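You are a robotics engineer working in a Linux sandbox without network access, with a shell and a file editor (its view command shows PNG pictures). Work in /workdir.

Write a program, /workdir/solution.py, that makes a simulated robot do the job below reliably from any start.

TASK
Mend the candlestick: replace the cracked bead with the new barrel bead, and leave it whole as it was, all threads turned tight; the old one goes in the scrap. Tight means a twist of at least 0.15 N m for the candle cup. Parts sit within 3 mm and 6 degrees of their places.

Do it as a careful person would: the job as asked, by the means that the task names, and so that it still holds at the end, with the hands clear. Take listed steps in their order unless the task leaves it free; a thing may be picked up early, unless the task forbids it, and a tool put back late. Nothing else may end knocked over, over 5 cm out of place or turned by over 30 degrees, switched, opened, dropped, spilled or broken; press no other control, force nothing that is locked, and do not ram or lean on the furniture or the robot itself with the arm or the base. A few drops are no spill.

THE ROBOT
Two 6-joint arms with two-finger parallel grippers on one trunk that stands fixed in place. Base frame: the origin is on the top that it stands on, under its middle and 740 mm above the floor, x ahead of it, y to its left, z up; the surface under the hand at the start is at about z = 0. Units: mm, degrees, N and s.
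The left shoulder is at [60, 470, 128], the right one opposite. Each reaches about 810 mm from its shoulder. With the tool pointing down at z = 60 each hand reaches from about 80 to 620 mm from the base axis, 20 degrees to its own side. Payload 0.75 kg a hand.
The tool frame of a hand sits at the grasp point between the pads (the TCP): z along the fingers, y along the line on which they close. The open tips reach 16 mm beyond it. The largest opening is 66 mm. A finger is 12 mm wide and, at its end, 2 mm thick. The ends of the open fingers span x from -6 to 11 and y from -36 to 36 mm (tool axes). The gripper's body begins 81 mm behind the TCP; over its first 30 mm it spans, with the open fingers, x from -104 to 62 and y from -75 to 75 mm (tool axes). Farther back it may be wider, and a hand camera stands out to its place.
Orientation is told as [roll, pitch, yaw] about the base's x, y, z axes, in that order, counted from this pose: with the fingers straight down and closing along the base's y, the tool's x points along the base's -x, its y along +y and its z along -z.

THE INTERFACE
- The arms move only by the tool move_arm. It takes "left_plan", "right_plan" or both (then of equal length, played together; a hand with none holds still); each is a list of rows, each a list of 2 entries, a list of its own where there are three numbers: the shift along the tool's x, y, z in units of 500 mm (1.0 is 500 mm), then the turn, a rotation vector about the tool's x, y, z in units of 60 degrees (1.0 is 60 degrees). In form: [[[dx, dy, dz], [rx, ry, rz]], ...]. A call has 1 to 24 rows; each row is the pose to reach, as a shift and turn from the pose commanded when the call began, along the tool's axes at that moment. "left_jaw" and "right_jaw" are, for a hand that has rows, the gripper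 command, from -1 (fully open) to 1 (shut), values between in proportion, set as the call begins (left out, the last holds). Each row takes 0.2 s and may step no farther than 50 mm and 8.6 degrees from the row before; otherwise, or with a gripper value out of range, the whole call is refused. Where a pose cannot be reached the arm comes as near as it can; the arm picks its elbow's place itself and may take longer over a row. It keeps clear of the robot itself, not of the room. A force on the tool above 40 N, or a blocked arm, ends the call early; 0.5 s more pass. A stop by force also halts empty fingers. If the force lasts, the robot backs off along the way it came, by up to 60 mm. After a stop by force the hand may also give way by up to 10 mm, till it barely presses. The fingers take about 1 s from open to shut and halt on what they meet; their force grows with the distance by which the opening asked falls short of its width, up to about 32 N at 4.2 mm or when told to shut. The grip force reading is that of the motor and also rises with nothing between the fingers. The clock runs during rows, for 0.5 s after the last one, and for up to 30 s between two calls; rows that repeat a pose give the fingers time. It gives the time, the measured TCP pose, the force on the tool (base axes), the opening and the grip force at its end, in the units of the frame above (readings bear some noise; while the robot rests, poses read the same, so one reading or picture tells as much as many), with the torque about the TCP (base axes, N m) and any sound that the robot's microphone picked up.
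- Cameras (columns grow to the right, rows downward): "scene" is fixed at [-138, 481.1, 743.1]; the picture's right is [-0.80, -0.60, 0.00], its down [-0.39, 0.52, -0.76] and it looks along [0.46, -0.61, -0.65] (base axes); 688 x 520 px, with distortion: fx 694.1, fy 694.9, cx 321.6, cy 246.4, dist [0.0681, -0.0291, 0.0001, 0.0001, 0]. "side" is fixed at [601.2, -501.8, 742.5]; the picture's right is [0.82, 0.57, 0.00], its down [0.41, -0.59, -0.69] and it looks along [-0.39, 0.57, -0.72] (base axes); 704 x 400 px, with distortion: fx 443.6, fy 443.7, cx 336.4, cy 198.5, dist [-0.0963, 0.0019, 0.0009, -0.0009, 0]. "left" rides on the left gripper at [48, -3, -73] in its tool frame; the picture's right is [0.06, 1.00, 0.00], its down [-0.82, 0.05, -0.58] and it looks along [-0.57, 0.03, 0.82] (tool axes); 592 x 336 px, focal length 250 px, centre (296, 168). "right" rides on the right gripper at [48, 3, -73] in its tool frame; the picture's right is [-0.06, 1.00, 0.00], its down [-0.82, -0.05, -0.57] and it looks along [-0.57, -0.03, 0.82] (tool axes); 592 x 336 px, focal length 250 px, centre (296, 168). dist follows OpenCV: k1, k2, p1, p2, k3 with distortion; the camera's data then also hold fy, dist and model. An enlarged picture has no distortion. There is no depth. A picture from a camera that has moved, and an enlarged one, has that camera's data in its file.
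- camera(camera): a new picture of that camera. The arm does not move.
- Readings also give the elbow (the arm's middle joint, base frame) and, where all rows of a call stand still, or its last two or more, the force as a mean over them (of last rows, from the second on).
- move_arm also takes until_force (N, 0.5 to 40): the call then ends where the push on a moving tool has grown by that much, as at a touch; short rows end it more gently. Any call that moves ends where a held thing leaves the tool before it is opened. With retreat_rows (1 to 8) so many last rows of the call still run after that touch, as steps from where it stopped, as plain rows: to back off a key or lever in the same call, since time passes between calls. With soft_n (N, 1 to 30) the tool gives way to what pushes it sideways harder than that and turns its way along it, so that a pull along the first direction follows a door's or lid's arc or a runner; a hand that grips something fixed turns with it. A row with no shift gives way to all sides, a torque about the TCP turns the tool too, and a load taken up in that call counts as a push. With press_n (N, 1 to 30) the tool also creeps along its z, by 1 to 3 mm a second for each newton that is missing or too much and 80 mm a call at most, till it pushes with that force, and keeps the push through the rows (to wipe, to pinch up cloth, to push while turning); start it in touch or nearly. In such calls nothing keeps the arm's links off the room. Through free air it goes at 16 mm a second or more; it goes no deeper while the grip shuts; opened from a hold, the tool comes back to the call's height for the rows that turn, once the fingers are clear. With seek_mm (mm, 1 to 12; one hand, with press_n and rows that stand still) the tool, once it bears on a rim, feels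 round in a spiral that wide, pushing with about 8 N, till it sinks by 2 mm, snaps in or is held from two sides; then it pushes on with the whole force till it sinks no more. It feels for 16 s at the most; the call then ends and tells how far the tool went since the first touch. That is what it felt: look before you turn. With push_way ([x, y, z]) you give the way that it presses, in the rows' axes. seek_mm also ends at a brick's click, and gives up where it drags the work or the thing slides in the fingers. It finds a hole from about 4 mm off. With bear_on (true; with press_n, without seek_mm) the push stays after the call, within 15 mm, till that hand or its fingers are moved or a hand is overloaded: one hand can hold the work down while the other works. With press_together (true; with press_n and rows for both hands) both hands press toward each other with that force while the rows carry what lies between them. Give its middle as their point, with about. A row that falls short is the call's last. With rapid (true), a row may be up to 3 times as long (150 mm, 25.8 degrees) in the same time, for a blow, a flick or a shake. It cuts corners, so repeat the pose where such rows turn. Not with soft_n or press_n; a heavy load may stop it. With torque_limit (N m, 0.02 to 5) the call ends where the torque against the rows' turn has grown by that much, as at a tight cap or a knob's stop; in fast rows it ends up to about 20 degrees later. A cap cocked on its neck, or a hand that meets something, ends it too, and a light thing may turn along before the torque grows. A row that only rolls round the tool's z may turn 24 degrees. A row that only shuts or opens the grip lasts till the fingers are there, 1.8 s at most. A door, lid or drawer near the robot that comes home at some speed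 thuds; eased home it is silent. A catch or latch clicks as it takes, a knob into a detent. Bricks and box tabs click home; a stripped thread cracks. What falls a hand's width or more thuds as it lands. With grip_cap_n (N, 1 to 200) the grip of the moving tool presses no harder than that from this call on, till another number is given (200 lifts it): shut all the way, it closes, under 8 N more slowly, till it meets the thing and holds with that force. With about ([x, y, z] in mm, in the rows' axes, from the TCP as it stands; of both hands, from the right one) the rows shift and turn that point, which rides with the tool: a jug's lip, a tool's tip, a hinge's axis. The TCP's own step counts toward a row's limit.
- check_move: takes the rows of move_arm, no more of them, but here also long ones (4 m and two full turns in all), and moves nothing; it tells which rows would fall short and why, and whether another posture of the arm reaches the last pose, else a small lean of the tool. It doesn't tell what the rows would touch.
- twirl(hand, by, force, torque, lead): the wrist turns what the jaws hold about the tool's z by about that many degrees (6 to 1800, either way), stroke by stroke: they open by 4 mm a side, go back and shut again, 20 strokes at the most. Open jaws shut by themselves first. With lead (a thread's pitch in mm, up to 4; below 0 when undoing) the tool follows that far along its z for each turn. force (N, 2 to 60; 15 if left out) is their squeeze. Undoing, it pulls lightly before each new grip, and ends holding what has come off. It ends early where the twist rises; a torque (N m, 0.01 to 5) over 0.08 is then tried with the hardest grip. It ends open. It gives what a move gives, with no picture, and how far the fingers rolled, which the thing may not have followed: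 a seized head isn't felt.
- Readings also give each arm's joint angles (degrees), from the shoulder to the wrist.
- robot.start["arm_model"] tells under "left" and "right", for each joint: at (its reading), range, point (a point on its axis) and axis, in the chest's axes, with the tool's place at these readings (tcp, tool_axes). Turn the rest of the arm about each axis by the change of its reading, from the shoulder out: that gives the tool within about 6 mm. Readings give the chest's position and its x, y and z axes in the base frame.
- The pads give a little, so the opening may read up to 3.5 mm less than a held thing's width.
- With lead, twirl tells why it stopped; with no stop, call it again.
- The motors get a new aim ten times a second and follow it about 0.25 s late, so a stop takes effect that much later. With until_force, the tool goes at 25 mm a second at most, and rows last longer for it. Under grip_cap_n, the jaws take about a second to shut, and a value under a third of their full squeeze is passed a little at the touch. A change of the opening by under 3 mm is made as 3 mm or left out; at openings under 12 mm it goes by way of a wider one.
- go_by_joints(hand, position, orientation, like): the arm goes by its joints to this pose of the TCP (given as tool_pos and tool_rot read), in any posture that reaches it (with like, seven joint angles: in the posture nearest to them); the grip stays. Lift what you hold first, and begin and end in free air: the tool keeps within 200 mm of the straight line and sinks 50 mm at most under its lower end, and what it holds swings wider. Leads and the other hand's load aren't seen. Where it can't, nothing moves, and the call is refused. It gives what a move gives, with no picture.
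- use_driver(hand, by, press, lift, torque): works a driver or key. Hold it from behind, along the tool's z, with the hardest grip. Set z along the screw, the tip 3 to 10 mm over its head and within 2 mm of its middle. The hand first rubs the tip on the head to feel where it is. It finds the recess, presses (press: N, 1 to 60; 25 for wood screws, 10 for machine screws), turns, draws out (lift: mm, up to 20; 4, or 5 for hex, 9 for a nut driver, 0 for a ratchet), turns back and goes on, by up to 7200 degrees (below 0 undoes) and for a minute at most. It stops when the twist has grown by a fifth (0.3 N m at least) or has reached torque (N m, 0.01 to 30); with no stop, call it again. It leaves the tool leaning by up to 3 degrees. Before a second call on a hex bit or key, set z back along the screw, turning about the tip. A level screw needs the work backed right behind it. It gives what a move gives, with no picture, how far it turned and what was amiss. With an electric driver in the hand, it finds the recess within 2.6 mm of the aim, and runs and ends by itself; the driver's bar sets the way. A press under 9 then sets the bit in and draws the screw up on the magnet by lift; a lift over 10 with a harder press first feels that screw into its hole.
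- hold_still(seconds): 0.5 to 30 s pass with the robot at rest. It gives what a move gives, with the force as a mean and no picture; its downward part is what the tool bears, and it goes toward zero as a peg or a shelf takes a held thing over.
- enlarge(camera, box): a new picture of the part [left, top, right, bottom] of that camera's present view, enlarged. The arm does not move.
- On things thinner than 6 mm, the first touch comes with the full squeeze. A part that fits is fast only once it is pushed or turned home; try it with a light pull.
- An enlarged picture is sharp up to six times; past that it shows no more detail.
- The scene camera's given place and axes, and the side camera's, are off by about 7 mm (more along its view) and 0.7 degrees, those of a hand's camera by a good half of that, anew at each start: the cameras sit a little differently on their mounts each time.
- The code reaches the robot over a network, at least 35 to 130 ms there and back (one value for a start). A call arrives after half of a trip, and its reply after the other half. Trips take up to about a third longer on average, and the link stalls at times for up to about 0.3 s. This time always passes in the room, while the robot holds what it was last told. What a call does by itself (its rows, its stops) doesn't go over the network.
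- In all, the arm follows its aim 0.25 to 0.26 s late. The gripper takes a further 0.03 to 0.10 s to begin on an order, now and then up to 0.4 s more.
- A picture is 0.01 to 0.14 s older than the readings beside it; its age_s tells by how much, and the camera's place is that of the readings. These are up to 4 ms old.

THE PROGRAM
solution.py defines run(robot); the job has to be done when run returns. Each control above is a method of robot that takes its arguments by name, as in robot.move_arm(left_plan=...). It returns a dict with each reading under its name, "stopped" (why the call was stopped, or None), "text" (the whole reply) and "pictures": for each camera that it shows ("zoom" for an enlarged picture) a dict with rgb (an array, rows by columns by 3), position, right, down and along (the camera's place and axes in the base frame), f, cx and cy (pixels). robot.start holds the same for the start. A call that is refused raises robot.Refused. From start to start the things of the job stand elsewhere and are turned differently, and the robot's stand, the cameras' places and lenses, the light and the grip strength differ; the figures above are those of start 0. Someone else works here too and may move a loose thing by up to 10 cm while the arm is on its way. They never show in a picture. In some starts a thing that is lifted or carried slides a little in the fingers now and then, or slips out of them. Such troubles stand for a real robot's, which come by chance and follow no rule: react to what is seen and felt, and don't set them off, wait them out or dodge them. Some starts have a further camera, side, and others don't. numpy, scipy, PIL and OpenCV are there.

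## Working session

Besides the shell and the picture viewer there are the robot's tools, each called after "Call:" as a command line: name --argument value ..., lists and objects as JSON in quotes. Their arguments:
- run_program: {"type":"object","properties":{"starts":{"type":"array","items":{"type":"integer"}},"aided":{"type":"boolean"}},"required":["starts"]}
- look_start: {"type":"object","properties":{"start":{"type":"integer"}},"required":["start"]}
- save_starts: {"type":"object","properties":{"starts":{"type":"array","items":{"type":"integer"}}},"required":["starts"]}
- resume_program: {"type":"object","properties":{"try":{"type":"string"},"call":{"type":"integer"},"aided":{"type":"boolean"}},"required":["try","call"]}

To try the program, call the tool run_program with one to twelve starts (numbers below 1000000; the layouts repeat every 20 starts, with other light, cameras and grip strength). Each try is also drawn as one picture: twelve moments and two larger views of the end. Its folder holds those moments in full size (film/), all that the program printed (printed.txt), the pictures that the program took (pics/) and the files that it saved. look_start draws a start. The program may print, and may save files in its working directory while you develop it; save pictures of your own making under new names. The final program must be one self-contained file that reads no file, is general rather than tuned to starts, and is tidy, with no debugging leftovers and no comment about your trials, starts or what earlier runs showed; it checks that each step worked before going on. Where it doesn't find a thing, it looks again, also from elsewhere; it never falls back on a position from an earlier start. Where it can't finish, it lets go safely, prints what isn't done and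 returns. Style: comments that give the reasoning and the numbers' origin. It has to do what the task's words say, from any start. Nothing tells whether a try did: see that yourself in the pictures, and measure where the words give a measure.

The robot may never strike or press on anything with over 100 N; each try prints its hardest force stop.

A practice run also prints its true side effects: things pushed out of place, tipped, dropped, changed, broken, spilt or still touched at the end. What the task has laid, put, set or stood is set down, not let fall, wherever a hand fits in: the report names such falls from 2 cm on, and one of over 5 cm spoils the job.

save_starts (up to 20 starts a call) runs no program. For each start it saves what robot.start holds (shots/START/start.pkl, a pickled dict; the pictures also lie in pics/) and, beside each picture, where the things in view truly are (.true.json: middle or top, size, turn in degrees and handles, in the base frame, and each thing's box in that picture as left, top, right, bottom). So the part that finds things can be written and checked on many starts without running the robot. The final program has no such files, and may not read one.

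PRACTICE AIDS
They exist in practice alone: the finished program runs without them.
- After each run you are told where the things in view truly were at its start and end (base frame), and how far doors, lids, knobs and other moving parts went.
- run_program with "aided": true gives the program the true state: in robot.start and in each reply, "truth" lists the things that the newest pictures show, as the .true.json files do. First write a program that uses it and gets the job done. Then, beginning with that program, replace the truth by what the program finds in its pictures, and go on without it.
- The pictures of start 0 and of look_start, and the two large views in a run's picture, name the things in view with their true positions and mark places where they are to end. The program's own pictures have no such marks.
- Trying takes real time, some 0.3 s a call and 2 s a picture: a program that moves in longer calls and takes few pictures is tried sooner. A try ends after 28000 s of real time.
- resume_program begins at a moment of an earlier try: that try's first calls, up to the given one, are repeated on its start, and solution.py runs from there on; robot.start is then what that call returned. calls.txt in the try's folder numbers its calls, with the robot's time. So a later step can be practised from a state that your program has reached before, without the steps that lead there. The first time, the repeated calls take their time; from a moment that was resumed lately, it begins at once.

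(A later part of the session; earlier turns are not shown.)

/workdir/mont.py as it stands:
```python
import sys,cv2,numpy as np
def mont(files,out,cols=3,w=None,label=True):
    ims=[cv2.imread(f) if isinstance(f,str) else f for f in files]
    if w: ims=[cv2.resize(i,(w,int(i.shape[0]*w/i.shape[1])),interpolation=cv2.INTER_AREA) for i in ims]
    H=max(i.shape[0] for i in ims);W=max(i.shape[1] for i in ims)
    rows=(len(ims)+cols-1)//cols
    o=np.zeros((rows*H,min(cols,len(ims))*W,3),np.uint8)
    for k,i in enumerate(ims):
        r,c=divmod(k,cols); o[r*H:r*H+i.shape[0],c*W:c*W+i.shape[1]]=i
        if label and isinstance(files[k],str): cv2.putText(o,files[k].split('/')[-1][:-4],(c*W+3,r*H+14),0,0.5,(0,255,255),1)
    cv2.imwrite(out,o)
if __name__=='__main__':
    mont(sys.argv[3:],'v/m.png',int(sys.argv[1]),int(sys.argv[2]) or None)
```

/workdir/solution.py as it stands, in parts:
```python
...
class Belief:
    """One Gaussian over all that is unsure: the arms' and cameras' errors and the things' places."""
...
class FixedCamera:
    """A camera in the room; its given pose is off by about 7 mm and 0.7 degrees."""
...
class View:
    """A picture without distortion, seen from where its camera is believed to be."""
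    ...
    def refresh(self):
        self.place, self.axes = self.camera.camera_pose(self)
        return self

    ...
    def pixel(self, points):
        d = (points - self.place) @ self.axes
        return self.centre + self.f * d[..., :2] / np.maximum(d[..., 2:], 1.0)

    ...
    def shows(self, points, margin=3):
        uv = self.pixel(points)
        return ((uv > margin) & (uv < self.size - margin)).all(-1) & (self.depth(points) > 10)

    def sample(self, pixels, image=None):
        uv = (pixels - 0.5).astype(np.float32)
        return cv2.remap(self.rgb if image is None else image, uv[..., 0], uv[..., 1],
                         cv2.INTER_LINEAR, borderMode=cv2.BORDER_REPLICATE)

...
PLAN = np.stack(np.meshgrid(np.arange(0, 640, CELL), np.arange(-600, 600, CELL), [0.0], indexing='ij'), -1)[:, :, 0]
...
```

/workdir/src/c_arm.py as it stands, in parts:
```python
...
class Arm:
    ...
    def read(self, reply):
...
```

Call:
run_program --starts '[72,73,74,75,76,77,78,79,80,81,83,84]'

```text
start 72: the program ran to its end; ended at 630 s after 436 calls; force stops 0; side effects: none; picture: runs/039_start72/film.png
truly, at the start (base frame, mm): green ball bead middle [355.0, -90.0, 46.0], turned -90.0 degrees; brass spacer middle [355.0, -90.0, 68.0], turned -90.0 degrees; barrel bead middle [321.0, 113.0, 15.0], turned -103.0 degrees; brass spacer middle [355.0, -90.0, 110.0], turned -90.0 degrees; orange ball bead middle [355.0, -90.0, 129.0], turned -90.0 degrees; purple cone bead middle [355.0, -90.0, 153.0], turned -90.0 degrees; drip pan middle [355.0, -90.0, 170.0], turned -90.0 degrees; candle cup middle [355.0, -90.0, 188.0], turned -90.0 degrees; cracked bead middle [355.0, -90.0, 89.0], turned -90.0 degrees; scrap top [415.0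, 110.0, 4.0], turned -90.0 degrees; candlestick foot middle [355.0, -90.0, 88.0], turned -90.0 degrees; scrap tray middle [415.0, 110.0, 11.0], turned -90.0 degrees; bead board middle [350.0, -305.0, 3.0], turned -90.0 degrees; leaflet middle [604.0, -127.0, 133.0], turned -87.0 degrees
truly, at the end (base frame, mm): green ball bead middle [355.0, -90.0, 46.0], turned -90.0 degrees; brass spacer middle [355.0, -90.0, 68.0], turned -90.0 degrees; barrel bead middle [355.0, -90.0, 89.0], turned -76.0 degrees; brass spacer middle [355.0, -89.0, 110.0], turned -92.0 degrees; orange ball bead middle [356.0, -90.0, 129.0], turned -91.0 degrees; purple cone bead middle [356.0, -90.0, 153.0], turned -92.0 degrees; drip pan middle [354.0, -90.0, 170.0], turned -50.0 degrees; candle cup middle [355.0, -90.0, 188.0], turned -167.0 degrees; cracked bead middle [413.0, 112.0, 19.0], turned -124.0 degrees; scrap top [415.0, 110.0, 4.0], turned -90.0 degrees; oval stone middle [243.0, 452.0, 14.0], turned -112.0 degrees; bead board middle [353.0, -307.0, 3.0], turned -90.0 degrees; square stone middle [303.0, 452.0, 13.0], turned -101.0 degrees; square stone middle [243.0, 510.0, 13.0], turned -73.0 degrees; stone board middle [273.0, 510.0, 3.0], turned -90.0 degrees; round stone middle [303.0, 510.0, 14.0], turned -90.0 degrees
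Setback in "put on the candle cup": the candle cup is not where it was
The candlestick is mended.

start 73: the program ran to its end; ended at 621 s after 423 calls; force stops 0; side effects: none; picture: runs/039_start73/film.png
truly, at the start (base frame, mm): green ball bead middle [355.0, -90.0, 46.0], turned -90.0 degrees; brass spacer middle [355.0, -90.0, 68.0], turned -90.0 degrees; barrel bead middle [264.0, -100.0, 15.0], turned -124.0 degrees; brass spacer middle [355.0, -90.0, 110.0], turned -90.0 degrees; orange ball bead middle [355.0, -90.0, 129.0], turned -90.0 degrees; purple cone bead middle [355.0, -90.0, 153.0], turned -90.0 degrees; drip pan middle [355.0, -90.0, 170.0], turned -90.0 degrees; candle cup middle [355.0, -90.0, 188.0], turned -90.0 degrees; cracked bead middle [355.0, -90.0, 89.0], turned -90.0 degrees; scrap top [196.0, 71.0, 4.0], turned -94.0 degrees; scrap tray middle [196.0, 71.0, 11.0], turned -94.0 degrees; candlestick foot middle [355.0, -90.0, 88.0], turned -90.0 degrees; bead board middle [350.0, -305.0, 3.0], turned -90.0 degrees; leaflet middle [600.0, -56.0, 133.0], turned -87.0 degrees
truly, at the end (base frame, mm): green ball bead middle [355.0, -90.0, 46.0], turned -90.0 degrees; brass spacer middle [355.0, -90.0, 68.0], turned -90.0 degrees; barrel bead middle [356.0, -89.0, 89.0], turned -94.0 degrees; brass spacer middle [355.0, -89.0, 110.0], turned -91.0 degrees; orange ball bead middle [356.0, -89.0, 129.0], turned -92.0 degrees; purple cone bead middle [356.0, -90.0, 153.0], turned -93.0 degrees; drip pan middle [355.0, -89.0, 170.0], turned -92.0 degrees; candle cup middle [355.0, -90.0, 188.0], turned -99.0 degrees; cracked bead middle [192.0, 69.0, 19.0], turned -137.0 degrees; scrap top [196.0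, 71.0, 4.0], turned -94.0 degrees; oval stone middle [243.0, 452.0, 14.0], turned -112.0 degrees; bead board middle [346.0, -299.0, 3.0], turned -90.0 degrees; square stone middle [303.0, 452.0, 13.0], turned -101.0 degrees; square stone middle [243.0, 510.0, 13.0], turned -73.0 degrees; scrap tray middle [196.0, 71.0, 11.0], turned -94.0 degrees; stone board middle [273.0, 510.0, 3.0], turned -90.0 degrees
The candlestick is mended.

start 74: the program ran to its end; ended at 1017 s after 712 calls; force stops 0; side effects: none; picture: runs/039_start74/film.png
truly, at the start (base frame, mm): green ball bead middle [355.0, 10.0, 46.0], turned -90.0 degrees; brass spacer middle [355.0, 10.0, 68.0], turned -90.0 degrees; barrel bead middle [221.0, 190.0, 15.0], turned 93.0 degrees; brass spacer middle [355.0, 10.0, 110.0], turned -90.0 degrees; orange ball bead middle [355.0, 10.0, 129.0], turned -90.0 degrees; purple cone bead middle [355.0, 10.0, 153.0], turned -90.0 degrees; drip pan middle [355.0, 10.0, 170.0], turned -90.0 degrees; candle cup middle [355.0, 10.0, 188.0], turned -90.0 degrees; cracked bead middle [355.0, 10.0, 89.0], turned -90.0 degrees; scrap top [386.0, 175.0, 4.0], turned 178.0 degrees; scrap tray middle [386.0, 175.0, 11.0], turned 178.0 degrees; candlestick foot middle [355.0, 10.0, 88.0], turned -90.0 degrees; leaflet middle [592.0, 15.0, 133.0], turned -90.0 degrees; bead board middle [350.0, -205.0, 3.0], turned -90.0 degrees
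truly, at the end (base frame, mm): green ball bead middle [356.0, 12.0, 46.0], turned -90.0 degrees; brass spacer middle [356.0, 12.0, 68.0], turned -90.0 degrees; barrel bead middle [356.0, 12.0, 89.0], turned 73.0 degrees; brass spacer middle [355.0, 11.0, 110.0], turned -91.0 degrees; orange ball bead middle [356.0, 12.0, 129.0], turned -91.0 degrees; purple cone bead middle [355.0, 12.0, 153.0], turned -91.0 degrees; drip pan middle [355.0, 12.0, 170.0], turned -31.0 degrees; candle cup middle [356.0, 12.0, 188.0], turned 171.0 degrees; cracked bead middle [384.0, 171.0, 19.0], turned -83.0 degrees; scrap top [386.0, 175.0, 4.0], turned 178.0 degrees; bead board middle [350.0, -204.0, 3.0], turned -90.0 degrees; scrap tray middle [386.0, 175.0, 11.0], turned 178.0 degrees; oval stone middle [243.0, 552.0, 14.0], turned -112.0 degrees; square stone middle [303.0, 552.0, 13.0], turned -101.0 degrees; square stone middle [243.0, 610.0, 13.0], turned -73.0 degrees; stone board middle [273.0, 610.0, 3.0], turned -90.0 degrees
Setback in "check the work": the mended candlestick is not seen whole
Setback in "check the work": the mended candlestick is not seen whole
Setback in "check the work": the mended candlestick is not seen whole
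Setback in "check the work": the mended candlestick is not seen whole
Setback in "check the work": the mended candlestick is not seen whole
Setback in "check the work": the mended candlestick is not seen whole
Setback in "check the work": the mended candlestick is not seen whole
The candlestick is mended.

start 75: the program ran to its end; ended at 602 s after 413 calls; force stops 0; side effects: none; picture: runs/039_start75/film.png
truly, at the start (base frame, mm): green ball bead middle [355.0, -140.0, 46.0], turned -90.0 degrees; brass spacer middle [355.0, -140.0, 68.0], turned -90.0 degrees; barrel bead middle [219.0, 74.0, 15.0], turned 5.0 degrees; brass spacer middle [355.0, -140.0, 110.0], turned -90.0 degrees; orange ball bead middle [355.0, -140.0, 129.0], turned -90.0 degrees; purple cone bead middle [355.0, -140.0, 153.0], turned -90.0 degrees; drip pan middle [355.0, -140.0, 170.0], turned -90.0 degrees; candle cup middle [355.0, -140.0, 188.0], turned -90.0 degrees; cracked bead middle [355.0, -140.0, 89.0], turned -90.0 degrees; scrap top [325.0, 106.0, 4.0], turned 8.0 degrees; candlestick foot middle [355.0, -140.0, 88.0], turned -90.0 degrees; scrap tray middle [325.0, 106.0, 11.0], turned 8.0 degrees; bead board middle [350.0, -355.0, 3.0], turned -90.0 degrees; leaflet middle [586.0, -109.0, 133.0], turned -91.0 degrees
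truly, at the end (base frame, mm): green ball bead middle [355.0, -140.0, 46.0], turned -90.0 degrees; brass spacer middle [355.0, -140.0, 68.0], turned -90.0 degrees; barrel bead middle [355.0, -140.0, 89.0], turned -21.0 degrees; brass spacer middle [355.0, -139.0, 110.0], turned -94.0 degrees; orange ball bead middle [356.0, -140.0, 129.0], turned -96.0 degrees; purple cone bead middle [356.0, -139.0, 153.0], turned -91.0 degrees; drip pan middle [356.0, -139.0, 170.0], turned -91.0 degrees; candle cup middle [355.0, -140.0, 188.0], turned -117.0 degrees; cracked bead middle [326.0, 102.0, 19.0], turned -53.0 degrees; scrap top [325.0, 106.0, 4.0], turned 8.0 degrees; oval stone middle [243.0, 402.0, 14.0], turned -112.0 degrees; square stone middle [303.0, 402.0, 13.0], turned -101.0 degrees; bead board middle [351.0, -355.0, 3.0], turned -90.0 degrees; stone board middle [273.0, 460.0, 3.0], turned -90.0 degrees; round stone middle [303.0, 460.0, 14.0], turned -90.0 degrees; candlestick foot middle [355.0, -140.0, 88.0], turned -90.0 degrees
The candlestick is mended.

start 76: the program ran to its end; ended at 675 s after 447 calls; force stops 0; side effects: none; picture: runs/039_start76/film.png
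truly, at the start (base frame, mm): green ball bead middle [305.0, -140.0, 46.0], turned -90.0 degrees; brass spacer middle [305.0, -140.0, 68.0], turned -90.0 degrees; barrel bead middle [374.0, -94.0, 15.0], turned 59.0 degrees; brass spacer middle [305.0, -140.0, 110.0], turned -90.0 degrees; orange ball bead middle [305.0, -140.0, 129.0], turned -90.0 degrees; purple cone bead middle [305.0, -140.0, 153.0], turned -90.0 degrees; drip pan middle [305.0, -140.0, 170.0], turned -90.0 degrees; candle cup middle [305.0, -140.0, 188.0], turned -90.0 degrees; cracked bead middle [305.0, -140.0, 89.0], turned -90.0 degrees; scrap top [198.0, 12.0, 4.0], turned 171.0 degrees; bead board middle [300.0, -355.0, 3.0], turned -90.0 degrees; round stone middle [253.0, 460.0, 14.0], turned -90.0 degrees; square stone middle [253.0, 402.0, 13.0], turned -101.0 degrees; jewel box lid middle [375.0, 460.0, 23.0], turned -90.0 degrees; square stone middle [193.0, 460.0, 13.0], turned -73.0 degrees; stone board middle [223.0, 460.0, 3.0], turned -90.0 degrees
truly, at the end (base frame, mm): green ball bead middle [305.0, -140.0, 46.0], turned -90.0 degrees; brass spacer middle [305.0, -140.0, 68.0], turned -90.0 degrees; barrel bead middle [306.0, -139.0, 89.0], turned -89.0 degrees; brass spacer middle [306.0, -139.0, 110.0], turned -91.0 degrees; orange ball bead middle [306.0, -139.0, 129.0], turned -104.0 degrees; purple cone bead middle [305.0, -139.0, 153.0], turned -93.0 degrees; drip pan middle [306.0, -139.0, 170.0], turned -92.0 degrees; candle cup middle [305.0, -140.0, 188.0], turned -162.0 degrees; cracked bead middle [196.0, 7.0, 19.0], turned -70.0 degrees; scrap top [198.0, 12.0, 4.0], turned 170.0 degrees; bead board middle [298.0, -350.0, 3.0], turned -90.0 degrees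; square stone middle [193.0, 460.0, 13.0], turned -73.0 degrees; round stone middle [253.0, 460.0, 14.0], turned -90.0 degrees; stone board middle [223.0, 460.0, 3.0], turned -90.0 degrees; candlestick foot middle [305.0, -140.0, 88.0], turned -90.0 degrees; jewel box lid middle [375.0, 460.0, 23.0], turned -90.0 degrees
Setback in "put on the orange bead": the orange bead is not where it was
The candlestick is mended.

start 77: the program ran to its end; ended at 597 s after 420 calls; force stops 0; side effects: none; picture: runs/039_start77/film.png
truly, at the start (base frame, mm): green ball bead middle [355.0, -140.0, 46.0], turned -90.0 degrees; brass spacer middle [355.0, -140.0, 68.0], turned -90.0 degrees; barrel bead middle [236.0, -115.0, 15.0], turned -19.0 degrees; brass spacer middle [355.0, -140.0, 110.0], turned -90.0 degrees; orange ball bead middle [355.0, -140.0, 129.0], turned -90.0 degrees; purple cone bead middle [355.0, -140.0, 153.0], turned -90.0 degrees; drip pan middle [355.0, -140.0, 170.0], turned -90.0 degrees; candle cup middle [355.0, -140.0, 188.0], turned -90.0 degrees; cracked bead middle [355.0, -140.0, 89.0], turned -90.0 degrees; scrap top [270.0, 26.0, 4.0], turned -89.0 degrees; bead board middle [350.0, -355.0, 3.0], turned -90.0 degrees; round stone middle [303.0, 460.0, 14.0], turned -90.0 degrees; square stone middle [243.0, 460.0, 13.0], turned -73.0 degrees; square stone middle [303.0, 402.0, 13.0], turned -101.0 degrees; stone board middle [273.0, 460.0, 3.0], turned -90.0 degrees; oval stone middle [243.0, 402.0, 14.0], turned -112.0 degrees
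truly, at the end (base frame, mm): green ball bead middle [355.0, -140.0, 46.0], turned -90.0 degrees; brass spacer middle [355.0, -140.0, 68.0], turned -90.0 degrees; barrel bead middle [356.0, -140.0, 89.0], turned -34.0 degrees; brass spacer middle [356.0, -140.0, 110.0], turned -91.0 degrees; orange ball bead middle [356.0, -140.0, 129.0], turned -91.0 degrees; purple cone bead middle [356.0, -139.0, 153.0], turned -90.0 degrees; drip pan middle [356.0, -140.0, 170.0], turned -92.0 degrees; candle cup middle [355.0, -140.0, 188.0], turned -122.0 degrees; cracked bead middle [272.0, 26.0, 19.0], turned -131.0 degrees; scrap top [270.0, 26.0, 4.0], turned -89.0 degrees; oval stone middle [243.0, 402.0, 14.0], turned -112.0 degrees; square stone middle [303.0, 402.0, 13.0], turned -101.0 degrees; square stone middle [243.0, 460.0, 13.0], turned -73.0 degrees; bead board middle [352.0, -357.0, 3.0], turned -90.0 degrees; stone board middle [273.0, 460.0, 3.0], turned -90.0 degrees; round stone middle [303.0, 460.0, 14.0], turned -90.0 degrees
The candlestick is mended.

start 78: the program ran to its end; ended at 596 s after 409 calls; force stops 0; side effects: none; picture: runs/039_start78/film.png
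truly, at the start (base frame, mm): green ball bead middle [355.0, -90.0, 46.0], turned -90.0 degrees; brass spacer middle [355.0, -90.0, 68.0], turned -90.0 degrees; barrel bead middle [276.0, -23.0, 15.0], turned -18.0 degrees; brass spacer middle [355.0, -90.0, 110.0], turned -90.0 degrees; orange ball bead middle [355.0, -90.0, 129.0], turned -90.0 degrees; purple cone bead middle [355.0, -90.0, 153.0], turned -90.0 degrees; drip pan middle [355.0, -90.0, 170.0], turned -90.0 degrees; candle cup middle [355.0, -90.0, 188.0], turned -90.0 degrees; cracked bead middle [355.0, -90.0, 89.0], turned -90.0 degrees; scrap top [386.0, 89.0, 4.0], turned -158.0 degrees; square stone middle [303.0, 452.0, 13.0], turned -101.0 degrees; candlestick foot middle [355.0, -90.0, 88.0], turned -90.0 degrees; round stone middle [303.0, 510.0, 14.0], turned -90.0 degrees; oval stone middle [243.0, 452.0, 14.0], turned -112.0 degrees; square stone middle [243.0, 510.0, 13.0], turned -73.0 degrees; bead board middle [350.0, -305.0, 3.0], turned -90.0 degrees
truly, at the end (base frame, mm): green ball bead middle [355.0, -90.0, 46.0], turned -90.0 degrees; brass spacer middle [355.0, -90.0, 68.0], turned -90.0 degrees; barrel bead middle [355.0, -89.0, 89.0], turned -10.0 degrees; brass spacer middle [355.0, -89.0, 110.0], turned -92.0 degrees; orange ball bead middle [355.0, -89.0, 129.0], turned -92.0 degrees; purple cone bead middle [356.0, -90.0, 153.0], turned -91.0 degrees; drip pan middle [355.0, -90.0, 170.0], turned -94.0 degrees; candle cup middle [355.0, -90.0, 188.0], turned -123.0 degrees; cracked bead middle [382.0, 86.0, 19.0], turned -52.0 degrees; scrap top [386.0, 89.0, 4.0], turned -158.0 degrees; oval stone middle [243.0, 452.0, 14.0], turned -112.0 degrees; bead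 board middle [350.0, -305.0, 3.0], turned -90.0 degrees; square stone middle [303.0, 452.0, 13.0], turned -101.0 degrees; square stone middle [243.0, 510.0, 13.0], turned -73.0 degrees; stone board middle [273.0, 510.0, 3.0], turned -90.0 degrees; round stone middle [303.0, 510.0, 14.0], turned -90.0 degrees
The candlestick is mended.

start 79: the program ran to its end; ended at 633 s after 432 calls; force stops 0; side effects: none; picture: runs/039_start79/film.png
truly, at the start (base frame, mm): green ball bead middle [305.0, -40.0, 46.0], turned -90.0 degrees; brass spacer middle [305.0, -40.0, 68.0], turned -90.0 degrees; barrel bead middle [287.0, 48.0, 15.0], turned -144.0 degrees; brass spacer middle [305.0, -40.0, 110.0], turned -90.0 degrees; orange ball bead middle [305.0, -40.0, 129.0], turned -90.0 degrees; purple cone bead middle [305.0, -40.0, 153.0], turned -90.0 degrees; drip pan middle [305.0, -40.0, 170.0], turned -90.0 degrees; candle cup middle [305.0, -40.0, 188.0], turned -90.0 degrees; cracked bead middle [305.0, -40.0, 89.0], turned -90.0 degrees; scrap top [240.0, 195.0, 4.0], turned -109.0 degrees; candlestick foot middle [305.0, -40.0, 88.0], turned -90.0 degrees; scrap tray middle [240.0, 195.0, 11.0], turned -109.0 degrees; bead board middle [300.0, -255.0, 3.0], turned -90.0 degrees; leaflet middle [554.0, -36.0, 133.0], turned -93.0 degrees
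truly, at the end (base frame, mm): green ball bead middle [305.0, -40.0, 46.0], turned -90.0 degrees; brass spacer middle [305.0, -40.0, 68.0], turned -90.0 degrees; barrel bead middle [306.0, -40.0, 89.0], turned -61.0 degrees; brass spacer middle [305.0, -39.0, 110.0], turned -91.0 degrees; orange ball bead middle [305.0, -39.0, 129.0], turned -90.0 degrees; purple cone bead middle [306.0, -39.0, 153.0], turned -90.0 degrees; drip pan middle [306.0, -39.0, 170.0], turned -91.0 degrees; candle cup middle [305.0, -40.0, 188.0], turned -111.0 degrees; cracked bead middle [240.0, 194.0, 19.0], turned -8.0 degrees; scrap top [240.0, 195.0, 4.0], turned -109.0 degrees; scrap tray middle [240.0, 195.0, 11.0], turned -109.0 degrees; bead board middle [298.0, -253.0, 3.0], turned -90.0 degrees; oval stone middle [193.0, 502.0, 14.0], turned -112.0 degrees; square stone middle [253.0, 502.0, 13.0], turned -101.0 degrees; square stone middle [193.0, 560.0, 13.0], turned -73.0 degrees; round stone middle [253.0, 560.0, 14.0], turned -90.0 degrees
The candlestick is mended.

start 80: the program ran to its end; ended at 686 s after 456 calls; force stops 0; side effects: none; picture: runs/039_start80/film.png
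truly, at the start (base frame, mm): green ball bead middle [305.0, -40.0, 46.0], turned -90.0 degrees; brass spacer middle [305.0, -40.0, 68.0], turned -90.0 degrees; barrel bead middle [264.0, 175.0, 15.0], turned -21.0 degrees; brass spacer middle [305.0, -40.0, 110.0], turned -90.0 degrees; orange ball bead middle [305.0, -40.0, 129.0], turned -90.0 degrees; purple cone bead middle [305.0, -40.0, 153.0], turned -90.0 degrees; drip pan middle [305.0, -40.0, 170.0], turned -90.0 degrees; candle cup middle [305.0, -40.0, 188.0], turned -90.0 degrees; cracked bead middle [305.0, -40.0, 89.0], turned -90.0 degrees; scrap top [365.0, 160.0, 4.0], turned -90.0 degrees; scrap tray middle [365.0, 160.0, 11.0], turned -90.0 degrees; candlestick foot middle [305.0, -40.0, 88.0], turned -90.0 degrees; leaflet middle [547.0, -82.0, 133.0], turned -89.0 degrees; bead board middle [300.0, -255.0, 3.0], turned -90.0 degrees; square stone middle [253.0, 502.0, 13.0], turned -101.0 degrees
truly, at the end (base frame, mm): green ball bead middle [305.0, -41.0, 46.0], turned -91.0 degrees; brass spacer middle [305.0, -41.0, 68.0], turned -91.0 degrees; barrel bead middle [305.0, -40.0, 89.0], turned -34.0 degrees; brass spacer middle [306.0, -40.0, 110.0], turned -91.0 degrees; orange ball bead middle [306.0, -40.0, 129.0], turned -91.0 degrees; purple cone bead middle [306.0, -40.0, 153.0], turned -93.0 degrees; drip pan middle [306.0, -40.0, 170.0], turned -92.0 degrees; candle cup middle [305.0, -41.0, 188.0], turned -122.0 degrees; cracked bead middle [367.0, 156.0, 19.0], turned 2.0 degrees; scrap top [365.0, 160.0, 4.0], turned -90.0 degrees; bead board middle [295.0, -250.0, 3.0], turned -90.0 degrees; oval stone middle [193.0, 502.0, 14.0], turned -112.0 degrees; square stone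 middle [253.0, 502.0, 13.0], turned -101.0 degrees; scrap tray middle [365.0, 160.0, 11.0], turned -90.0 degrees; square stone middle [193.0, 560.0, 13.0], turned -73.0 degrees; round stone middle [253.0, 560.0, 14.0], turned -90.0 degrees
Setback in "put on the candle cup": the candle cup is not where it was
The candlestick is mended.

start 81: the program ran to its end; ended at 930 s after 559 calls; force stops 0; side effects: none; picture: runs/039_start81/film.png
truly, at the start (base frame, mm): green ball bead middle [355.0, 10.0, 46.0], turned -90.0 degrees; brass spacer middle [355.0, 10.0, 68.0], turned -90.0 degrees; barrel bead middle [321.0, 133.0, 15.0], turned 75.0 degrees; brass spacer middle [355.0, 10.0, 110.0], turned -90.0 degrees; orange ball bead middle [355.0, 10.0, 129.0], turned -90.0 degrees; purple cone bead middle [355.0, 10.0, 153.0], turned -90.0 degrees; drip pan middle [355.0, 10.0, 170.0], turned -90.0 degrees; candle cup middle [355.0, 10.0, 188.0], turned -90.0 degrees; cracked bead middle [355.0, 10.0, 89.0], turned -90.0 degrees; scrap top [415.0, 210.0, 4.0], turned -90.0 degrees; candlestick foot middle [355.0, 10.0, 88.0], turned -90.0 degrees; scrap tray middle [415.0, 210.0, 11.0], turned -90.0 degrees; bead board middle [350.0, -205.0, 3.0], turned -90.0 degrees; leaflet middle [612.0, 22.0, 133.0], turned -90.0 degrees
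truly, at the end (base frame, mm): green ball bead middle [356.0, 10.0, 46.0], turned -90.0 degrees; brass spacer middle [356.0, 10.0, 68.0], turned -90.0 degrees; barrel bead middle [357.0, 11.0, 89.0], turned 86.0 degrees; brass spacer middle [357.0, 11.0, 110.0], turned -90.0 degrees; orange ball bead middle [356.0, 10.0, 129.0], turned -91.0 degrees; drip pan middle [357.0, 11.0, 170.0], turned -151.0 degrees; candle cup middle [356.0, 10.0, 188.0], turned 173.0 degrees; cracked bead middle [412.0, 206.0, 19.0], turned 1.0 degrees; scrap top [415.0, 206.0, 4.0], turned -90.0 degrees; bead board middle [348.0, -205.0, 3.0], turned -90.0 degrees; scrap tray middle [415.0, 206.0, 11.0], turned -90.0 degrees; oval stone middle [243.0, 552.0, 14.0], turned -112.0 degrees; square stone middle [303.0, 552.0, 13.0], turned -101.0 degrees; square stone middle [243.0, 610.0, 13.0], turned -73.0 degrees; stone board middle [273.0, 610.0, 3.0], turned -90.0 degrees; round stone middle [303.0, 610.0, 14.0], turned -90.0 degrees
The candlestick is mended.

start 83: the program ran to its end; ended at 860 s after 572 calls; force stops 0; side effects: none; picture: runs/039_start83/film.png
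truly, at the start (base frame, mm): green ball bead middle [355.0, -90.0, 46.0], turned -90.0 degrees; brass spacer middle [355.0, -90.0, 68.0], turned -90.0 degrees; barrel bead middle [288.0, -3.0, 15.0], turned 89.0 degrees; brass spacer middle [355.0, -90.0, 110.0], turned -90.0 degrees; orange ball bead middle [355.0, -90.0, 129.0], turned -90.0 degrees; purple cone bead middle [355.0, -90.0, 153.0], turned -90.0 degrees; drip pan middle [355.0, -90.0, 170.0], turned -90.0 degrees; candle cup middle [355.0, -90.0, 188.0], turned -90.0 degrees; cracked bead middle [355.0, -90.0, 89.0], turned -90.0 degrees; scrap top [393.0, 49.0, 4.0], turned -90.0 degrees; candlestick foot middle [355.0, -90.0, 88.0], turned -90.0 degrees; scrap tray middle [393.0, 49.0, 11.0], turned -90.0 degrees; bead board middle [350.0, -305.0, 3.0], turned -90.0 degrees; leaflet middle [606.0, -60.0, 133.0], turned -88.0 degrees
truly, at the end (base frame, mm): green ball bead middle [355.0, -91.0, 46.0], turned -91.0 degrees; brass spacer middle [355.0, -91.0, 68.0], turned -91.0 degrees; barrel bead middle [356.0, -91.0, 89.0], turned 76.0 degrees; brass spacer middle [355.0, -90.0, 110.0], turned -109.0 degrees; orange ball bead middle [356.0, -90.0, 129.0], turned -92.0 degrees; purple cone bead middle [356.0, -90.0, 153.0], turned -93.0 degrees; drip pan middle [355.0, -90.0, 170.0], turned -105.0 degrees; candle cup middle [355.0, -91.0, 188.0], turned -140.0 degrees; cracked bead middle [394.0, 36.0, 19.0], turned -146.0 degrees; scrap top [393.0, 49.0, 4.0], turned -90.0 degrees; oval stone middle [243.0, 452.0, 14.0], turned -112.0 degrees; bead board middle [350.0, -302.0, 3.0], turned -90.0 degrees; square stone middle [303.0, 452.0, 13.0], turned -101.0 degrees; square stone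 middle [243.0, 510.0, 13.0], turned -73.0 degrees; stone board middle [273.0, 510.0, 3.0], turned -90.0 degrees; round stone middle [303.0, 510.0, 14.0], turned -90.0 degrees
Setback in "take off the spacer": the right arm was stopped: stopped in row 14 (right hand): the held thing left the tool; the commanded pose is now the measured one
Setback in "put on the spacer": the right arm was stopped: stopped in row 7 (right hand): the held thing left the tool; the commanded pose is now the measured one
Setback in "put on the spacer": the spacer is not where it was
Setback in "put on the drip pan": the right arm was stopped: stopped in row 6 (right hand): the held thing left the tool; the commanded pose is now the measured one
The candlestick is mended.

start 84: the program ran to its end; ended at 700 s after 485 calls; force stops 0; side effects: none; picture: runs/039_start84/film.png
truly, at the start (base frame, mm): green ball bead middle [305.0, -140.0, 46.0], turned -90.0 degrees; brass spacer middle [305.0, -140.0, 68.0], turned -90.0 degrees; barrel bead middle [178.0, -3.0, 15.0], turned 33.0 degrees; brass spacer middle [305.0, -140.0, 110.0], turned -90.0 degrees; orange ball bead middle [305.0, -140.0, 129.0], turned -90.0 degrees; purple cone bead middle [305.0, -140.0, 153.0], turned -90.0 degrees; drip pan middle [305.0, -140.0, 170.0], turned -90.0 degrees; candle cup middle [305.0, -140.0, 188.0], turned -90.0 degrees; cracked bead middle [305.0, -140.0, 89.0], turned -90.0 degrees; scrap top [193.0, 103.0, 4.0], turned 1.0 degrees; candlestick foot middle [305.0, -140.0, 88.0], turned -90.0 degrees; round stone middle [253.0, 460.0, 14.0], turned -90.0 degrees; square stone middle [253.0, 402.0, 13.0], turned -101.0 degrees; jewel box lid middle [375.0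, 460.0, 23.0], turned -90.0 degrees; bead board middle [300.0, -355.0, 3.0], turned -90.0 degrees; square stone middle [193.0, 460.0, 13.0], turned -73.0 degrees
truly, at the end (base frame, mm): green ball bead middle [305.0, -140.0, 46.0], turned -90.0 degrees; brass spacer middle [305.0, -140.0, 68.0], turned -90.0 degrees; barrel bead middle [306.0, -139.0, 89.0], turned 8.0 degrees; brass spacer middle [306.0, -139.0, 110.0], turned -50.0 degrees; orange ball bead middle [306.0, -139.0, 129.0], turned -92.0 degrees; purple cone bead middle [306.0, -139.0, 153.0], turned -92.0 degrees; drip pan middle [306.0, -140.0, 170.0], turned -94.0 degrees; candle cup middle [305.0, -140.0, 188.0], turned -106.0 degrees; cracked bead middle [192.0, 101.0, 19.0], turned -66.0 degrees; scrap top [193.0, 103.0, 4.0], turned 1.0 degrees; oval stone middle [193.0, 402.0, 14.0], turned -112.0 degrees; square stone middle [253.0, 402.0, 13.0], turned -101.0 degrees; bead board middle [298.0, -350.0, 3.0], turned -91.0 degrees; square stone middle [193.0, 460.0, 13.0], turned -73.0 degrees; round stone middle [253.0, 460.0, 14.0], turned -90.0 degrees; stone board middle [223.0, 460.0, 3.0], turned -90.0 degrees
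Setback in "put on the new bead": the right arm was stopped: stopped in row 6 (right hand): the held thing left the tool; the commanded pose is now the measured one
Setback in "put on the spacer": the right arm was stopped: stopped in row 5 (right hand): the held thing left the tool; the commanded pose is now the measured one
The candlestick is mended.
```

View /workdir/runs/039_start81/film.png

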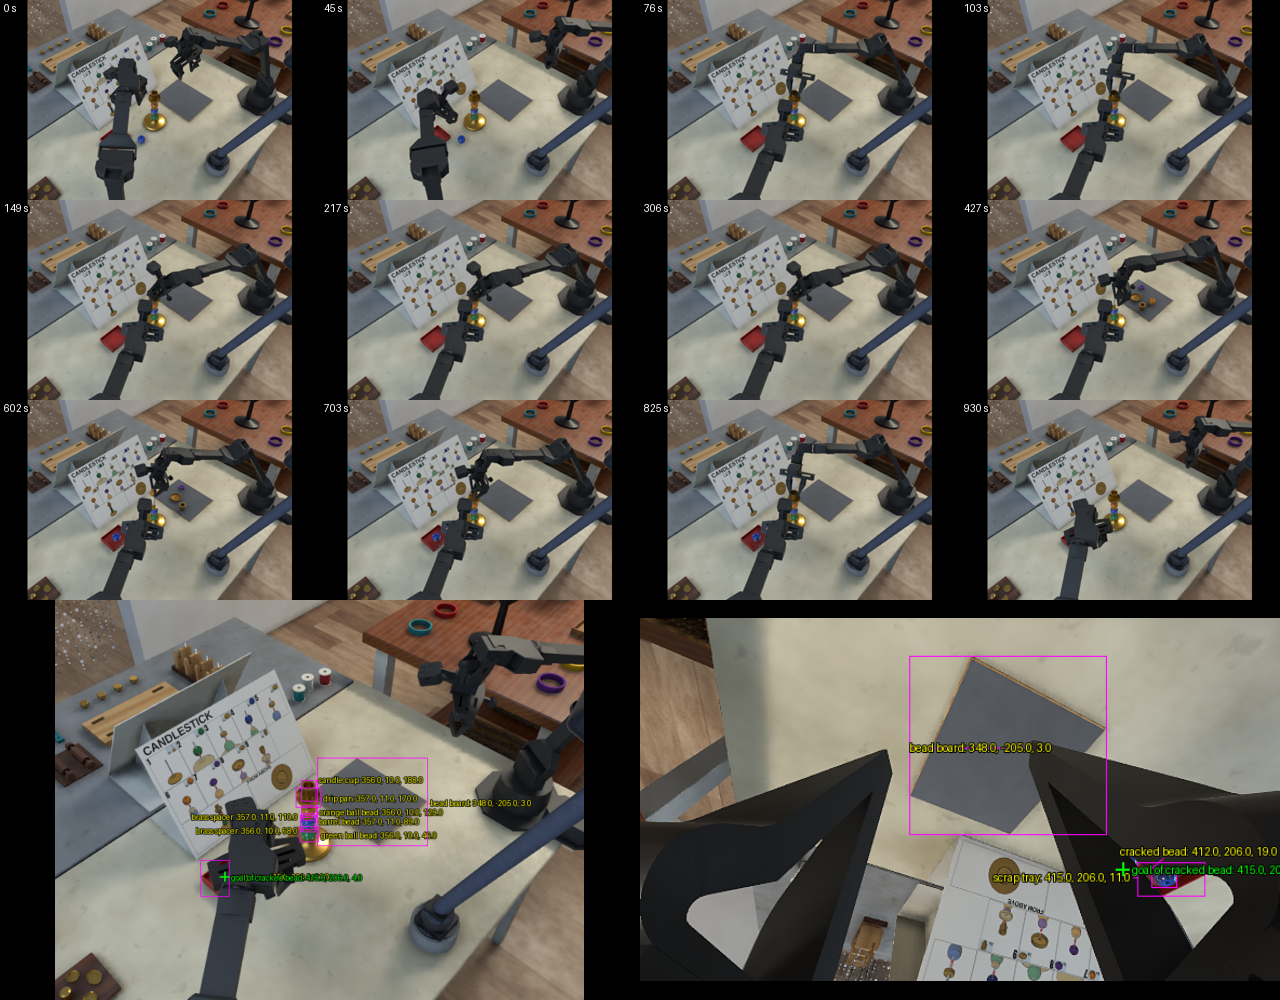

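```bash
cd /workdir; ls runs | tail -50 | tr '\n' ' '; ls runs/039_start81/film | head -30 | tr '\n' ' '; cat lg.sh; P=runs/039_start74/pics; ls $P | grep png | tail -40 | tr '\n' ' '; python3 mont.py 4 330 $(ls $P/*_zoom.png | tail -19 | head -16)
```

```text
021_start1 021_start9 022_start1 023_start1 024_start9 025_start1 026_start22 026_start26 026_start33 026_start39 027_start20 027_start25 027_start30 027_start31 027_start36 027_start38 028_start36 029_start36 030_start36 031_start36 032_start36 033_start36 034_start41 034_start43 034_start47 034_start48 034_start52 034_start54 034_start55 034_start57 035_start57 036_start57 037_start62 037_start65 037_start66 037_start68 037_start70 037_start71 039_start72 039_start73 039_start74 039_start75 039_start76 039_start77 039_start78 039_start79 039_start80 039_start81 039_start83 039_start84 00_0s.png 01_45s.png 02_76s.png 03_103s.png 04_149s.png 05_217s.png 06_306s.png 07_427s.png 08_602s.png 09_703s.png 10_825s.png 11_930s.png #!/bin/bash
# ./lg.sh RUN [pattern to drop]
grep -v "${2:-    rr\|    mv\| route }" /workdir/runs/$1*/log.txt | cut -c1-${W:-170}
710_zoom.png 711_zoom.png 714_zoom.png 715_zoom.png 716_zoom.png 717_zoom.png 721_zoom.png 722_zoom.png 723_zoom.png 724_zoom.png 725_scene.png 726_side.png 727_left.png 728_right.png 729_zoom.png 730_zoom.png 733_zoom.png 734_zoom.png 735_zoom.png 736_zoom.png 740_zoom.png 741_zoom.png 742_zoom.png 743_zoom.png 744_scene.png 745_side.png 746_left.png 747_right.png 748_zoom.png 749_zoom.png 752_zoom.png 753_zoom.png 754_zoom.png 755_zoom.png 757_zoom.png 758_zoom.png 759_zoom.png 760_zoom.png 761_zoom.png 762_zoom.png 
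```

View /workdir/v/m.png

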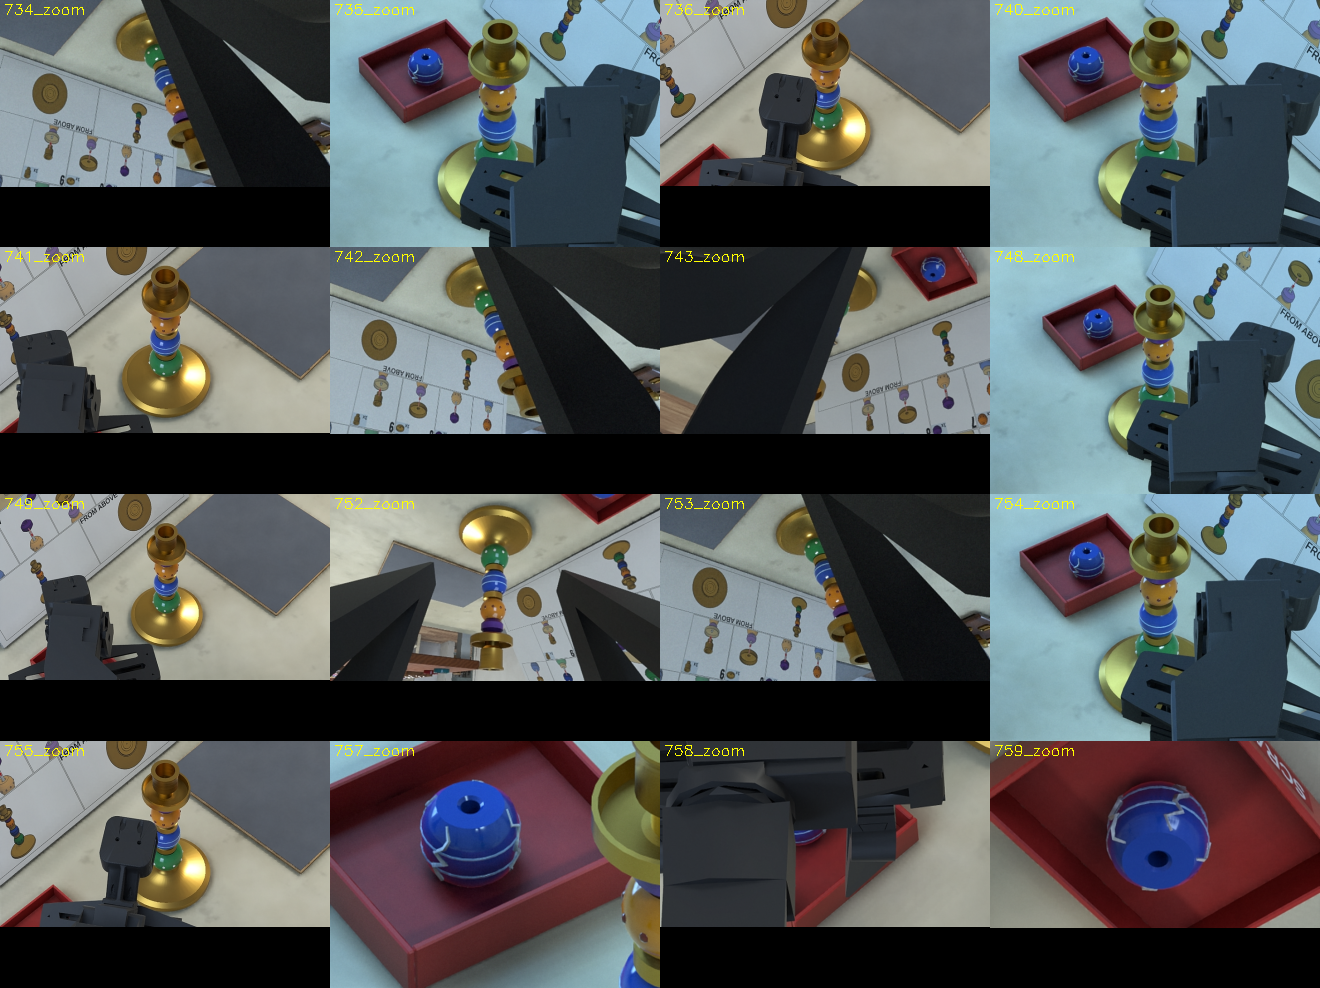

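```bash
cd /workdir && grep -n "note(" src/e_job.py; for r in 027_start31 034_start41 034_start54 034_start43 034_start48 027_start25; do echo == $r; awk '/===== screw the/{f=1} f' runs/$r/log.txt | grep -i "twist" | cut -c1-900 | tail -3; done
```

```text
205:        note('reached', part.name, arm.pose()[0] - tcp)
254:        note('held', part.name, self.belief.x[part.slots[3:]] - part.grip_point, angle(part.axis(), -arm.pose()[1][:, 2]))
267:        note('down', part.name, part.at() - place)
302:            note('aimed', part.name, part.at() - self.stick.at())
307:            note('entered', part.name, seen, part.at() - self.stick.at(), angle(part.axis(), UP))
319:        note('seated', part.name, part.at() - self.stick.at(seat))
324:        note('left', part.name, seen, part.at() - self.stick.at(seat))
339:                    note('stand', part.name, arm.name, lean)
350:        note('plan', part.name, arm.name, lean, place)
380:                note('lean', self.lean, self.stroke)
414:        note('stroke', self.stick.at(), at - tcp, angle(tool[:, 2], axes[:, 2]), self.rise)
441:        note('rise', rise, self.rise)
480:            note('twist', turns[k + 1], twists[-1], np.mean(twists[-5:]) - friction, self.rise, self.right.pose()[0] - self.on_cup(0)[0])
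552:            note('final', part.name, off, height - part.seat)
595:            note('step', self, name)
601:                note('SETBACK', setback)
639:        note('GIVING UP', trouble)
== 027_start31
[581 966] twist 30.00 0.29 0.17 0.00 [0.4 1.6 0.3]
[588 974] twist -18.00 0.30 0.18 0.00 [-0.3 -0.3 -0.3]
[589 976] twist -6.00 0.41 0.21 0.00 [-0.8  0.2 -0.4]
== 034_start41
[526 887] twist 30.00 0.35 0.15 0.00 [-0.5  0.1  0.1]
[533 895] twist -18.00 0.27 0.18 0.00 [-0.4 -0.2 -0.2]
[534 896] twist -6.00 0.36 0.20 0.00 [-0.5 -0.3 -0.5]
== 034_start54
[705 1112] twist 6.00 0.40 0.14 0.00 [-1.6  0.4 -1.3]
[706 1114] twist 18.00 0.36 0.16 0.00 [-1.9  0.7 -1.4]
[707 1115] twist 30.00 0.35 0.19 0.00 [-1.8  0.9 -1.6]
== 034_start43
[421 663] twist 116.00 0.35 0.16 0.00 [ 1.0  1.1 -1.8]
[422 664] twist 128.00 0.35 0.19 0.00 [ 0.9  1.0 -1.9]
[423 665] twist 140.00 0.41 0.22 0.00 [ 0.8  0.9 -2.0]
== 034_start48
[391 573] twist 104.00 0.31 0.17 0.00 [ 1.0  1.5 -1.8]
[392 574] twist 116.00 0.30 0.18 0.00 [ 1.0  1.5 -1.9]
[393 574] twist 128.00 0.38 0.22 0.00 [ 1.0  1.5 -1.9]
== 027_start25
[406 656] twist 104.00 0.33 0.16 0.00 [ 2.1 -0.3 -3.1]
[407 657] twist 116.00 0.33 0.18 0.00 [ 2.0 -0.4 -3.1]
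[408 658] twist 128.00 0.40 0.21 0.00 [ 1.7 -0.5 -3.3]
```

```bash
cd /workdir && for r in 027_start31 034_start41 034_start54 034_start43 034_start48 027_start25 027_start20 026_start22; do echo == $r; awk '/===== screw the/{f=1} f' runs/$r/log.txt | grep " twist \| rise \|SETBACK" | awk '{if($3=="twist") printf "%s%d:%d", ($4<p?" | ":" "), $4, $5*100; else printf "\n<%s %s %s>\n",$3,$4,$5; p=$4}'; echo; done; ls runs/034_start41/pics | tail -5; python3 - <<'EOF'
import pickle,glob,json
for f in sorted(glob.glob('/workdir/runs/034_start41/pics/*.json'))[-3:]: print(f, open(f).read()[:300])
EOF
```

```text
== 027_start31

<rise 0.09 0.33>
 | -18:-1 -6:5 6:11 18:11 30:26 | -18:2 -6:6 6:20 18:15 30:10 | -18:5 -6:12 6:23 18:24 30:24 | -18:20 -6:25 6:31 18:28 30:28 | -18:30 -6:41
<rise -0.47 0.00>

== 034_start41

<rise -0.15 0.33>
 | -18:8 -6:15 6:6 18:16 30:15 | -18:3 -6:10 6:9 18:22 30:22 | -18:12 -6:28 6:22 18:28 30:35 | -18:27 -6:36
<rise 0.00 0.00>

== 034_start54

<rise -0.10 0.35>
 | -18:0 -6:11 6:12 18:1 30:10 | -18:10 -6:4 6:10 18:14 30:9 | -18:-1 -6:7 6:11 18:11 30:9 | -18:0 -6:7 6:12 18:12 30:9 | -18:1 -6:7 6:15 18:14 30:22 | -18:5 -6:6 6:11 18:5 30:19 | -18:3 -6:5 6:9 18:4 30:12 | -18:7 -6:6 6:4 18:7 30:20 | -18:0 -6:4 6:8 18:10 30:18 | -18:2 -6:2 6:11 18:10 30:7 | -18:4 -6:6 6:7 18:7 30:7
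<rise -0.52 0.00>

<SETBACK the cup>

<rise -0.19 0.00>
 | -18:8 -6:10 6:12 18:15 30:22 | -18:4 -6:13 6:14 18:25 30:21 | -18:19 -6:30 6:40 18:36 30:35
<rise -0.67 0.00>

== 034_start43
 | -148:7 -136:12 -124:15 -112:11 -100:10 -88:11 -76:13 -64:8 -52:13 -40:10 -28:13 -16:11 -4:13 8:12 20:18 32:20 44:21 56:22 68:21 80:26 92:25 104:34 116:35 128:35 140:41
<rise 0.40 0.00>

== 034_start48
 | -148:8 -136:10 -124:5 -112:6 -100:8 -88:10 -76:10 -64:9 -52:6 -40:8 -28:12 -16:5 -4:1 8:14 20:14 32:16 44:17 56:22 68:21 80:25 92:25 104:31 116:30 128:38
<rise 0.32 0.00>

== 027_start25
 | -148:13 -136:9 -124:11 -112:13 -100:11 -88:12 -76:9 -64:11 -52:10 -40:10 -28:13 -16:13 -4:13 8:15 20:17 32:19 44:22 56:17 68:26 80:27 92:31 104:33 116:33 128:40
<rise -0.19 0.00>

== 027_start20
 | -148:8 -136:9 -124:8 -112:8 -100:7 -88:5 -76:5 -64:11 -52:6 -40:11 -28:11 -16:11 -4:20 8:21 20:18 32:23 44:28 56:28 68:25 80:35
<rise 0.09 0.00>

== 026_start22
 | -148:11 -136:15 -124:15 -112:10 -100:9 -88:12 -76:10 -64:14 -52:11 -40:14 -28:17 -16:14 -4:14 8:18 20:16 32:23 44:27 56:30 68:25 80:28 92:36 104:37 116:20 128:37 140:39
<rise 0.46 0.00>

<SETBACK the cracked>

<SETBACK the cracked>

<SETBACK the cracked>

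<SETBACK the cracked>

<SETBACK the cracked>

<SETBACK the cracked>

<SETBACK the cracked>

603_zoom.png
604_zoom.json
604_zoom.png
605_zoom.json
605_zoom.png
/workdir/runs/034_start41/pics/603_zoom.json {"position": [882.5, 159.9, 739.2], "right": [-0.2518, 0.9678, 0.0], "down": [0.6621, 0.1723, -0.7294], "along": [-0.7059, -0.1837, -0.6841], "f": 3027.4, "cx": -279.9, "cy": -629.0, "age_s": 0.084}
/workdir/runs/034_start41/pics/604_zoom.json {"position": [141.6, 324.5, 348.9], "right": [0.4516, 0.8922, -0.0031], "down": [0.6822, -0.343, 0.6458], "along": [0.5752, -0.2937, -0.7635], "f": 1446.9, "cx": 275.7, "cy": 133.2, "age_s": 0.019}
/workdir/runs/034_start41/pics/605_zoom.json {"position": [143.3, -325.1, 349.2], "right": [-0.451, 0.8925, 0.001], "down": [0.6815, 0.3437, 0.6461], "along": [0.5763, 0.2921, -0.7632], "f": 1645.5, "cx": -982.1, "cy": -329.4, "age_s": 0.026}
```

```bash
cd /workdir && export OMP_NUM_THREADS=1 OPENBLAS_NUM_THREADS=1 && cat > t20.py <<'EOF'
import json,sys,glob,os,pickle,numpy as np,cv2
from solution import *
def load(p):
    d=json.load(open(p+'.json')); d['rgb']=cv2.imread(p+'.png')[:,:,::-1]; return View(d,FixedCamera(Belief(),'x')).refresh()
def table(v):
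    m=v.shows(PLAN)&(abs(PLAN[...,0]-280)<180)
    rgb=v.sample(v.pixel(PLAN))[m]; l=rgb.mean(1); return np.median(rgb[l>=np.percentile(l,60)],0)
seen={}
for d in sorted(glob.glob('shots/*'))+sorted(glob.glob('runs/03[4-9]*'))+sorted(glob.glob('runs/02[67]*')):
    n=int(d.split('start')[-1].split('/')[-1])
    for c in 'scene','side','left','right':
        p=d+'/pics/000_'+c
        if os.path.exists(p+'.png') and (n,c) not in seen: seen[n,c]=table(load(p))
for c in 'scene','side','left','right':
    a=np.array([v for k,v in seen.items() if k[1]==c]); ns=[k[0] for k in seen if k[1]==c]
    r,b=a[:,0]/a[:,1],a[:,2]/a[:,1]
    print(c,len(a),'R/G',np.percentile(r,[0,5,50,95,100]).round(2),'B/G',np.percentile(b,[0,5,50,95,100]).round(2),'G',np.percentile(a[:,1],[0,50,100]).round(),[ns[i] for i in np.argsort(r)[:4]])
for f in sorted(glob.glob('runs/039_start74/pics/*_scene.png')): print(f,table(load(f[:-4])).round())
for f in sorted(glob.glob('runs/039_start74/pics/*_right.png')): print(f,table(load(f[:-4])).round())
EOF
python3 t20.py
```

```text
scene 76 R/G [0.79 0.95 1.   1.05 1.1 ] B/G [0.85 0.88 0.91 0.97 1.05] G [157. 176. 214.] [74, 18, 5013, 5019]
side 76 R/G [0.93 0.96 1.   1.04 1.13] B/G [0.85 0.88 0.91 0.95 0.95] G [143. 170. 209.] [5006, 16, 5004, 57]
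left 76 R/G [0.84 0.94 0.99 1.02 1.05] B/G [0.87 0.9  0.93 0.96 1.01] G [138. 170. 239.] [84, 26, 5003, 5019]
right 76 R/G [0.94 0.97 1.02 1.06 1.08] B/G [0.84 0.86 0.9  0.92 0.95] G [139. 174. 240.] [36, 74, 5003, 5005]
runs/039_start74/pics/000_scene.png [156. 198. 207.]
runs/039_start74/pics/034_scene.png [156. 198. 207.]
runs/039_start74/pics/630_scene.png [157. 199. 207.]
runs/039_start74/pics/649_scene.png [157. 198. 207.]
runs/039_start74/pics/668_scene.png [157. 199. 207.]
runs/039_start74/pics/687_scene.png [157. 198. 207.]
runs/039_start74/pics/706_scene.png [157. 199. 207.]
runs/039_start74/pics/725_scene.png [157. 198. 207.]
runs/039_start74/pics/744_scene.png [157. 199. 207.]
runs/039_start74/pics/000_right.png [160. 168. 155.]
runs/039_start74/pics/037_right.png [156. 165. 155.]
runs/039_start74/pics/633_right.png [164. 175. 164.]
runs/039_start74/pics/652_right.png [153. 163. 153.]
runs/039_start74/pics/671_right.png [164. 175. 164.]
runs/039_start74/pics/690_right.png [161. 171. 161.]
runs/039_start74/pics/709_right.png [161. 171. 161.]
runs/039_start74/pics/728_right.png [169. 180. 169.]
runs/039_start74/pics/747_right.png [149. 158. 149.]
```

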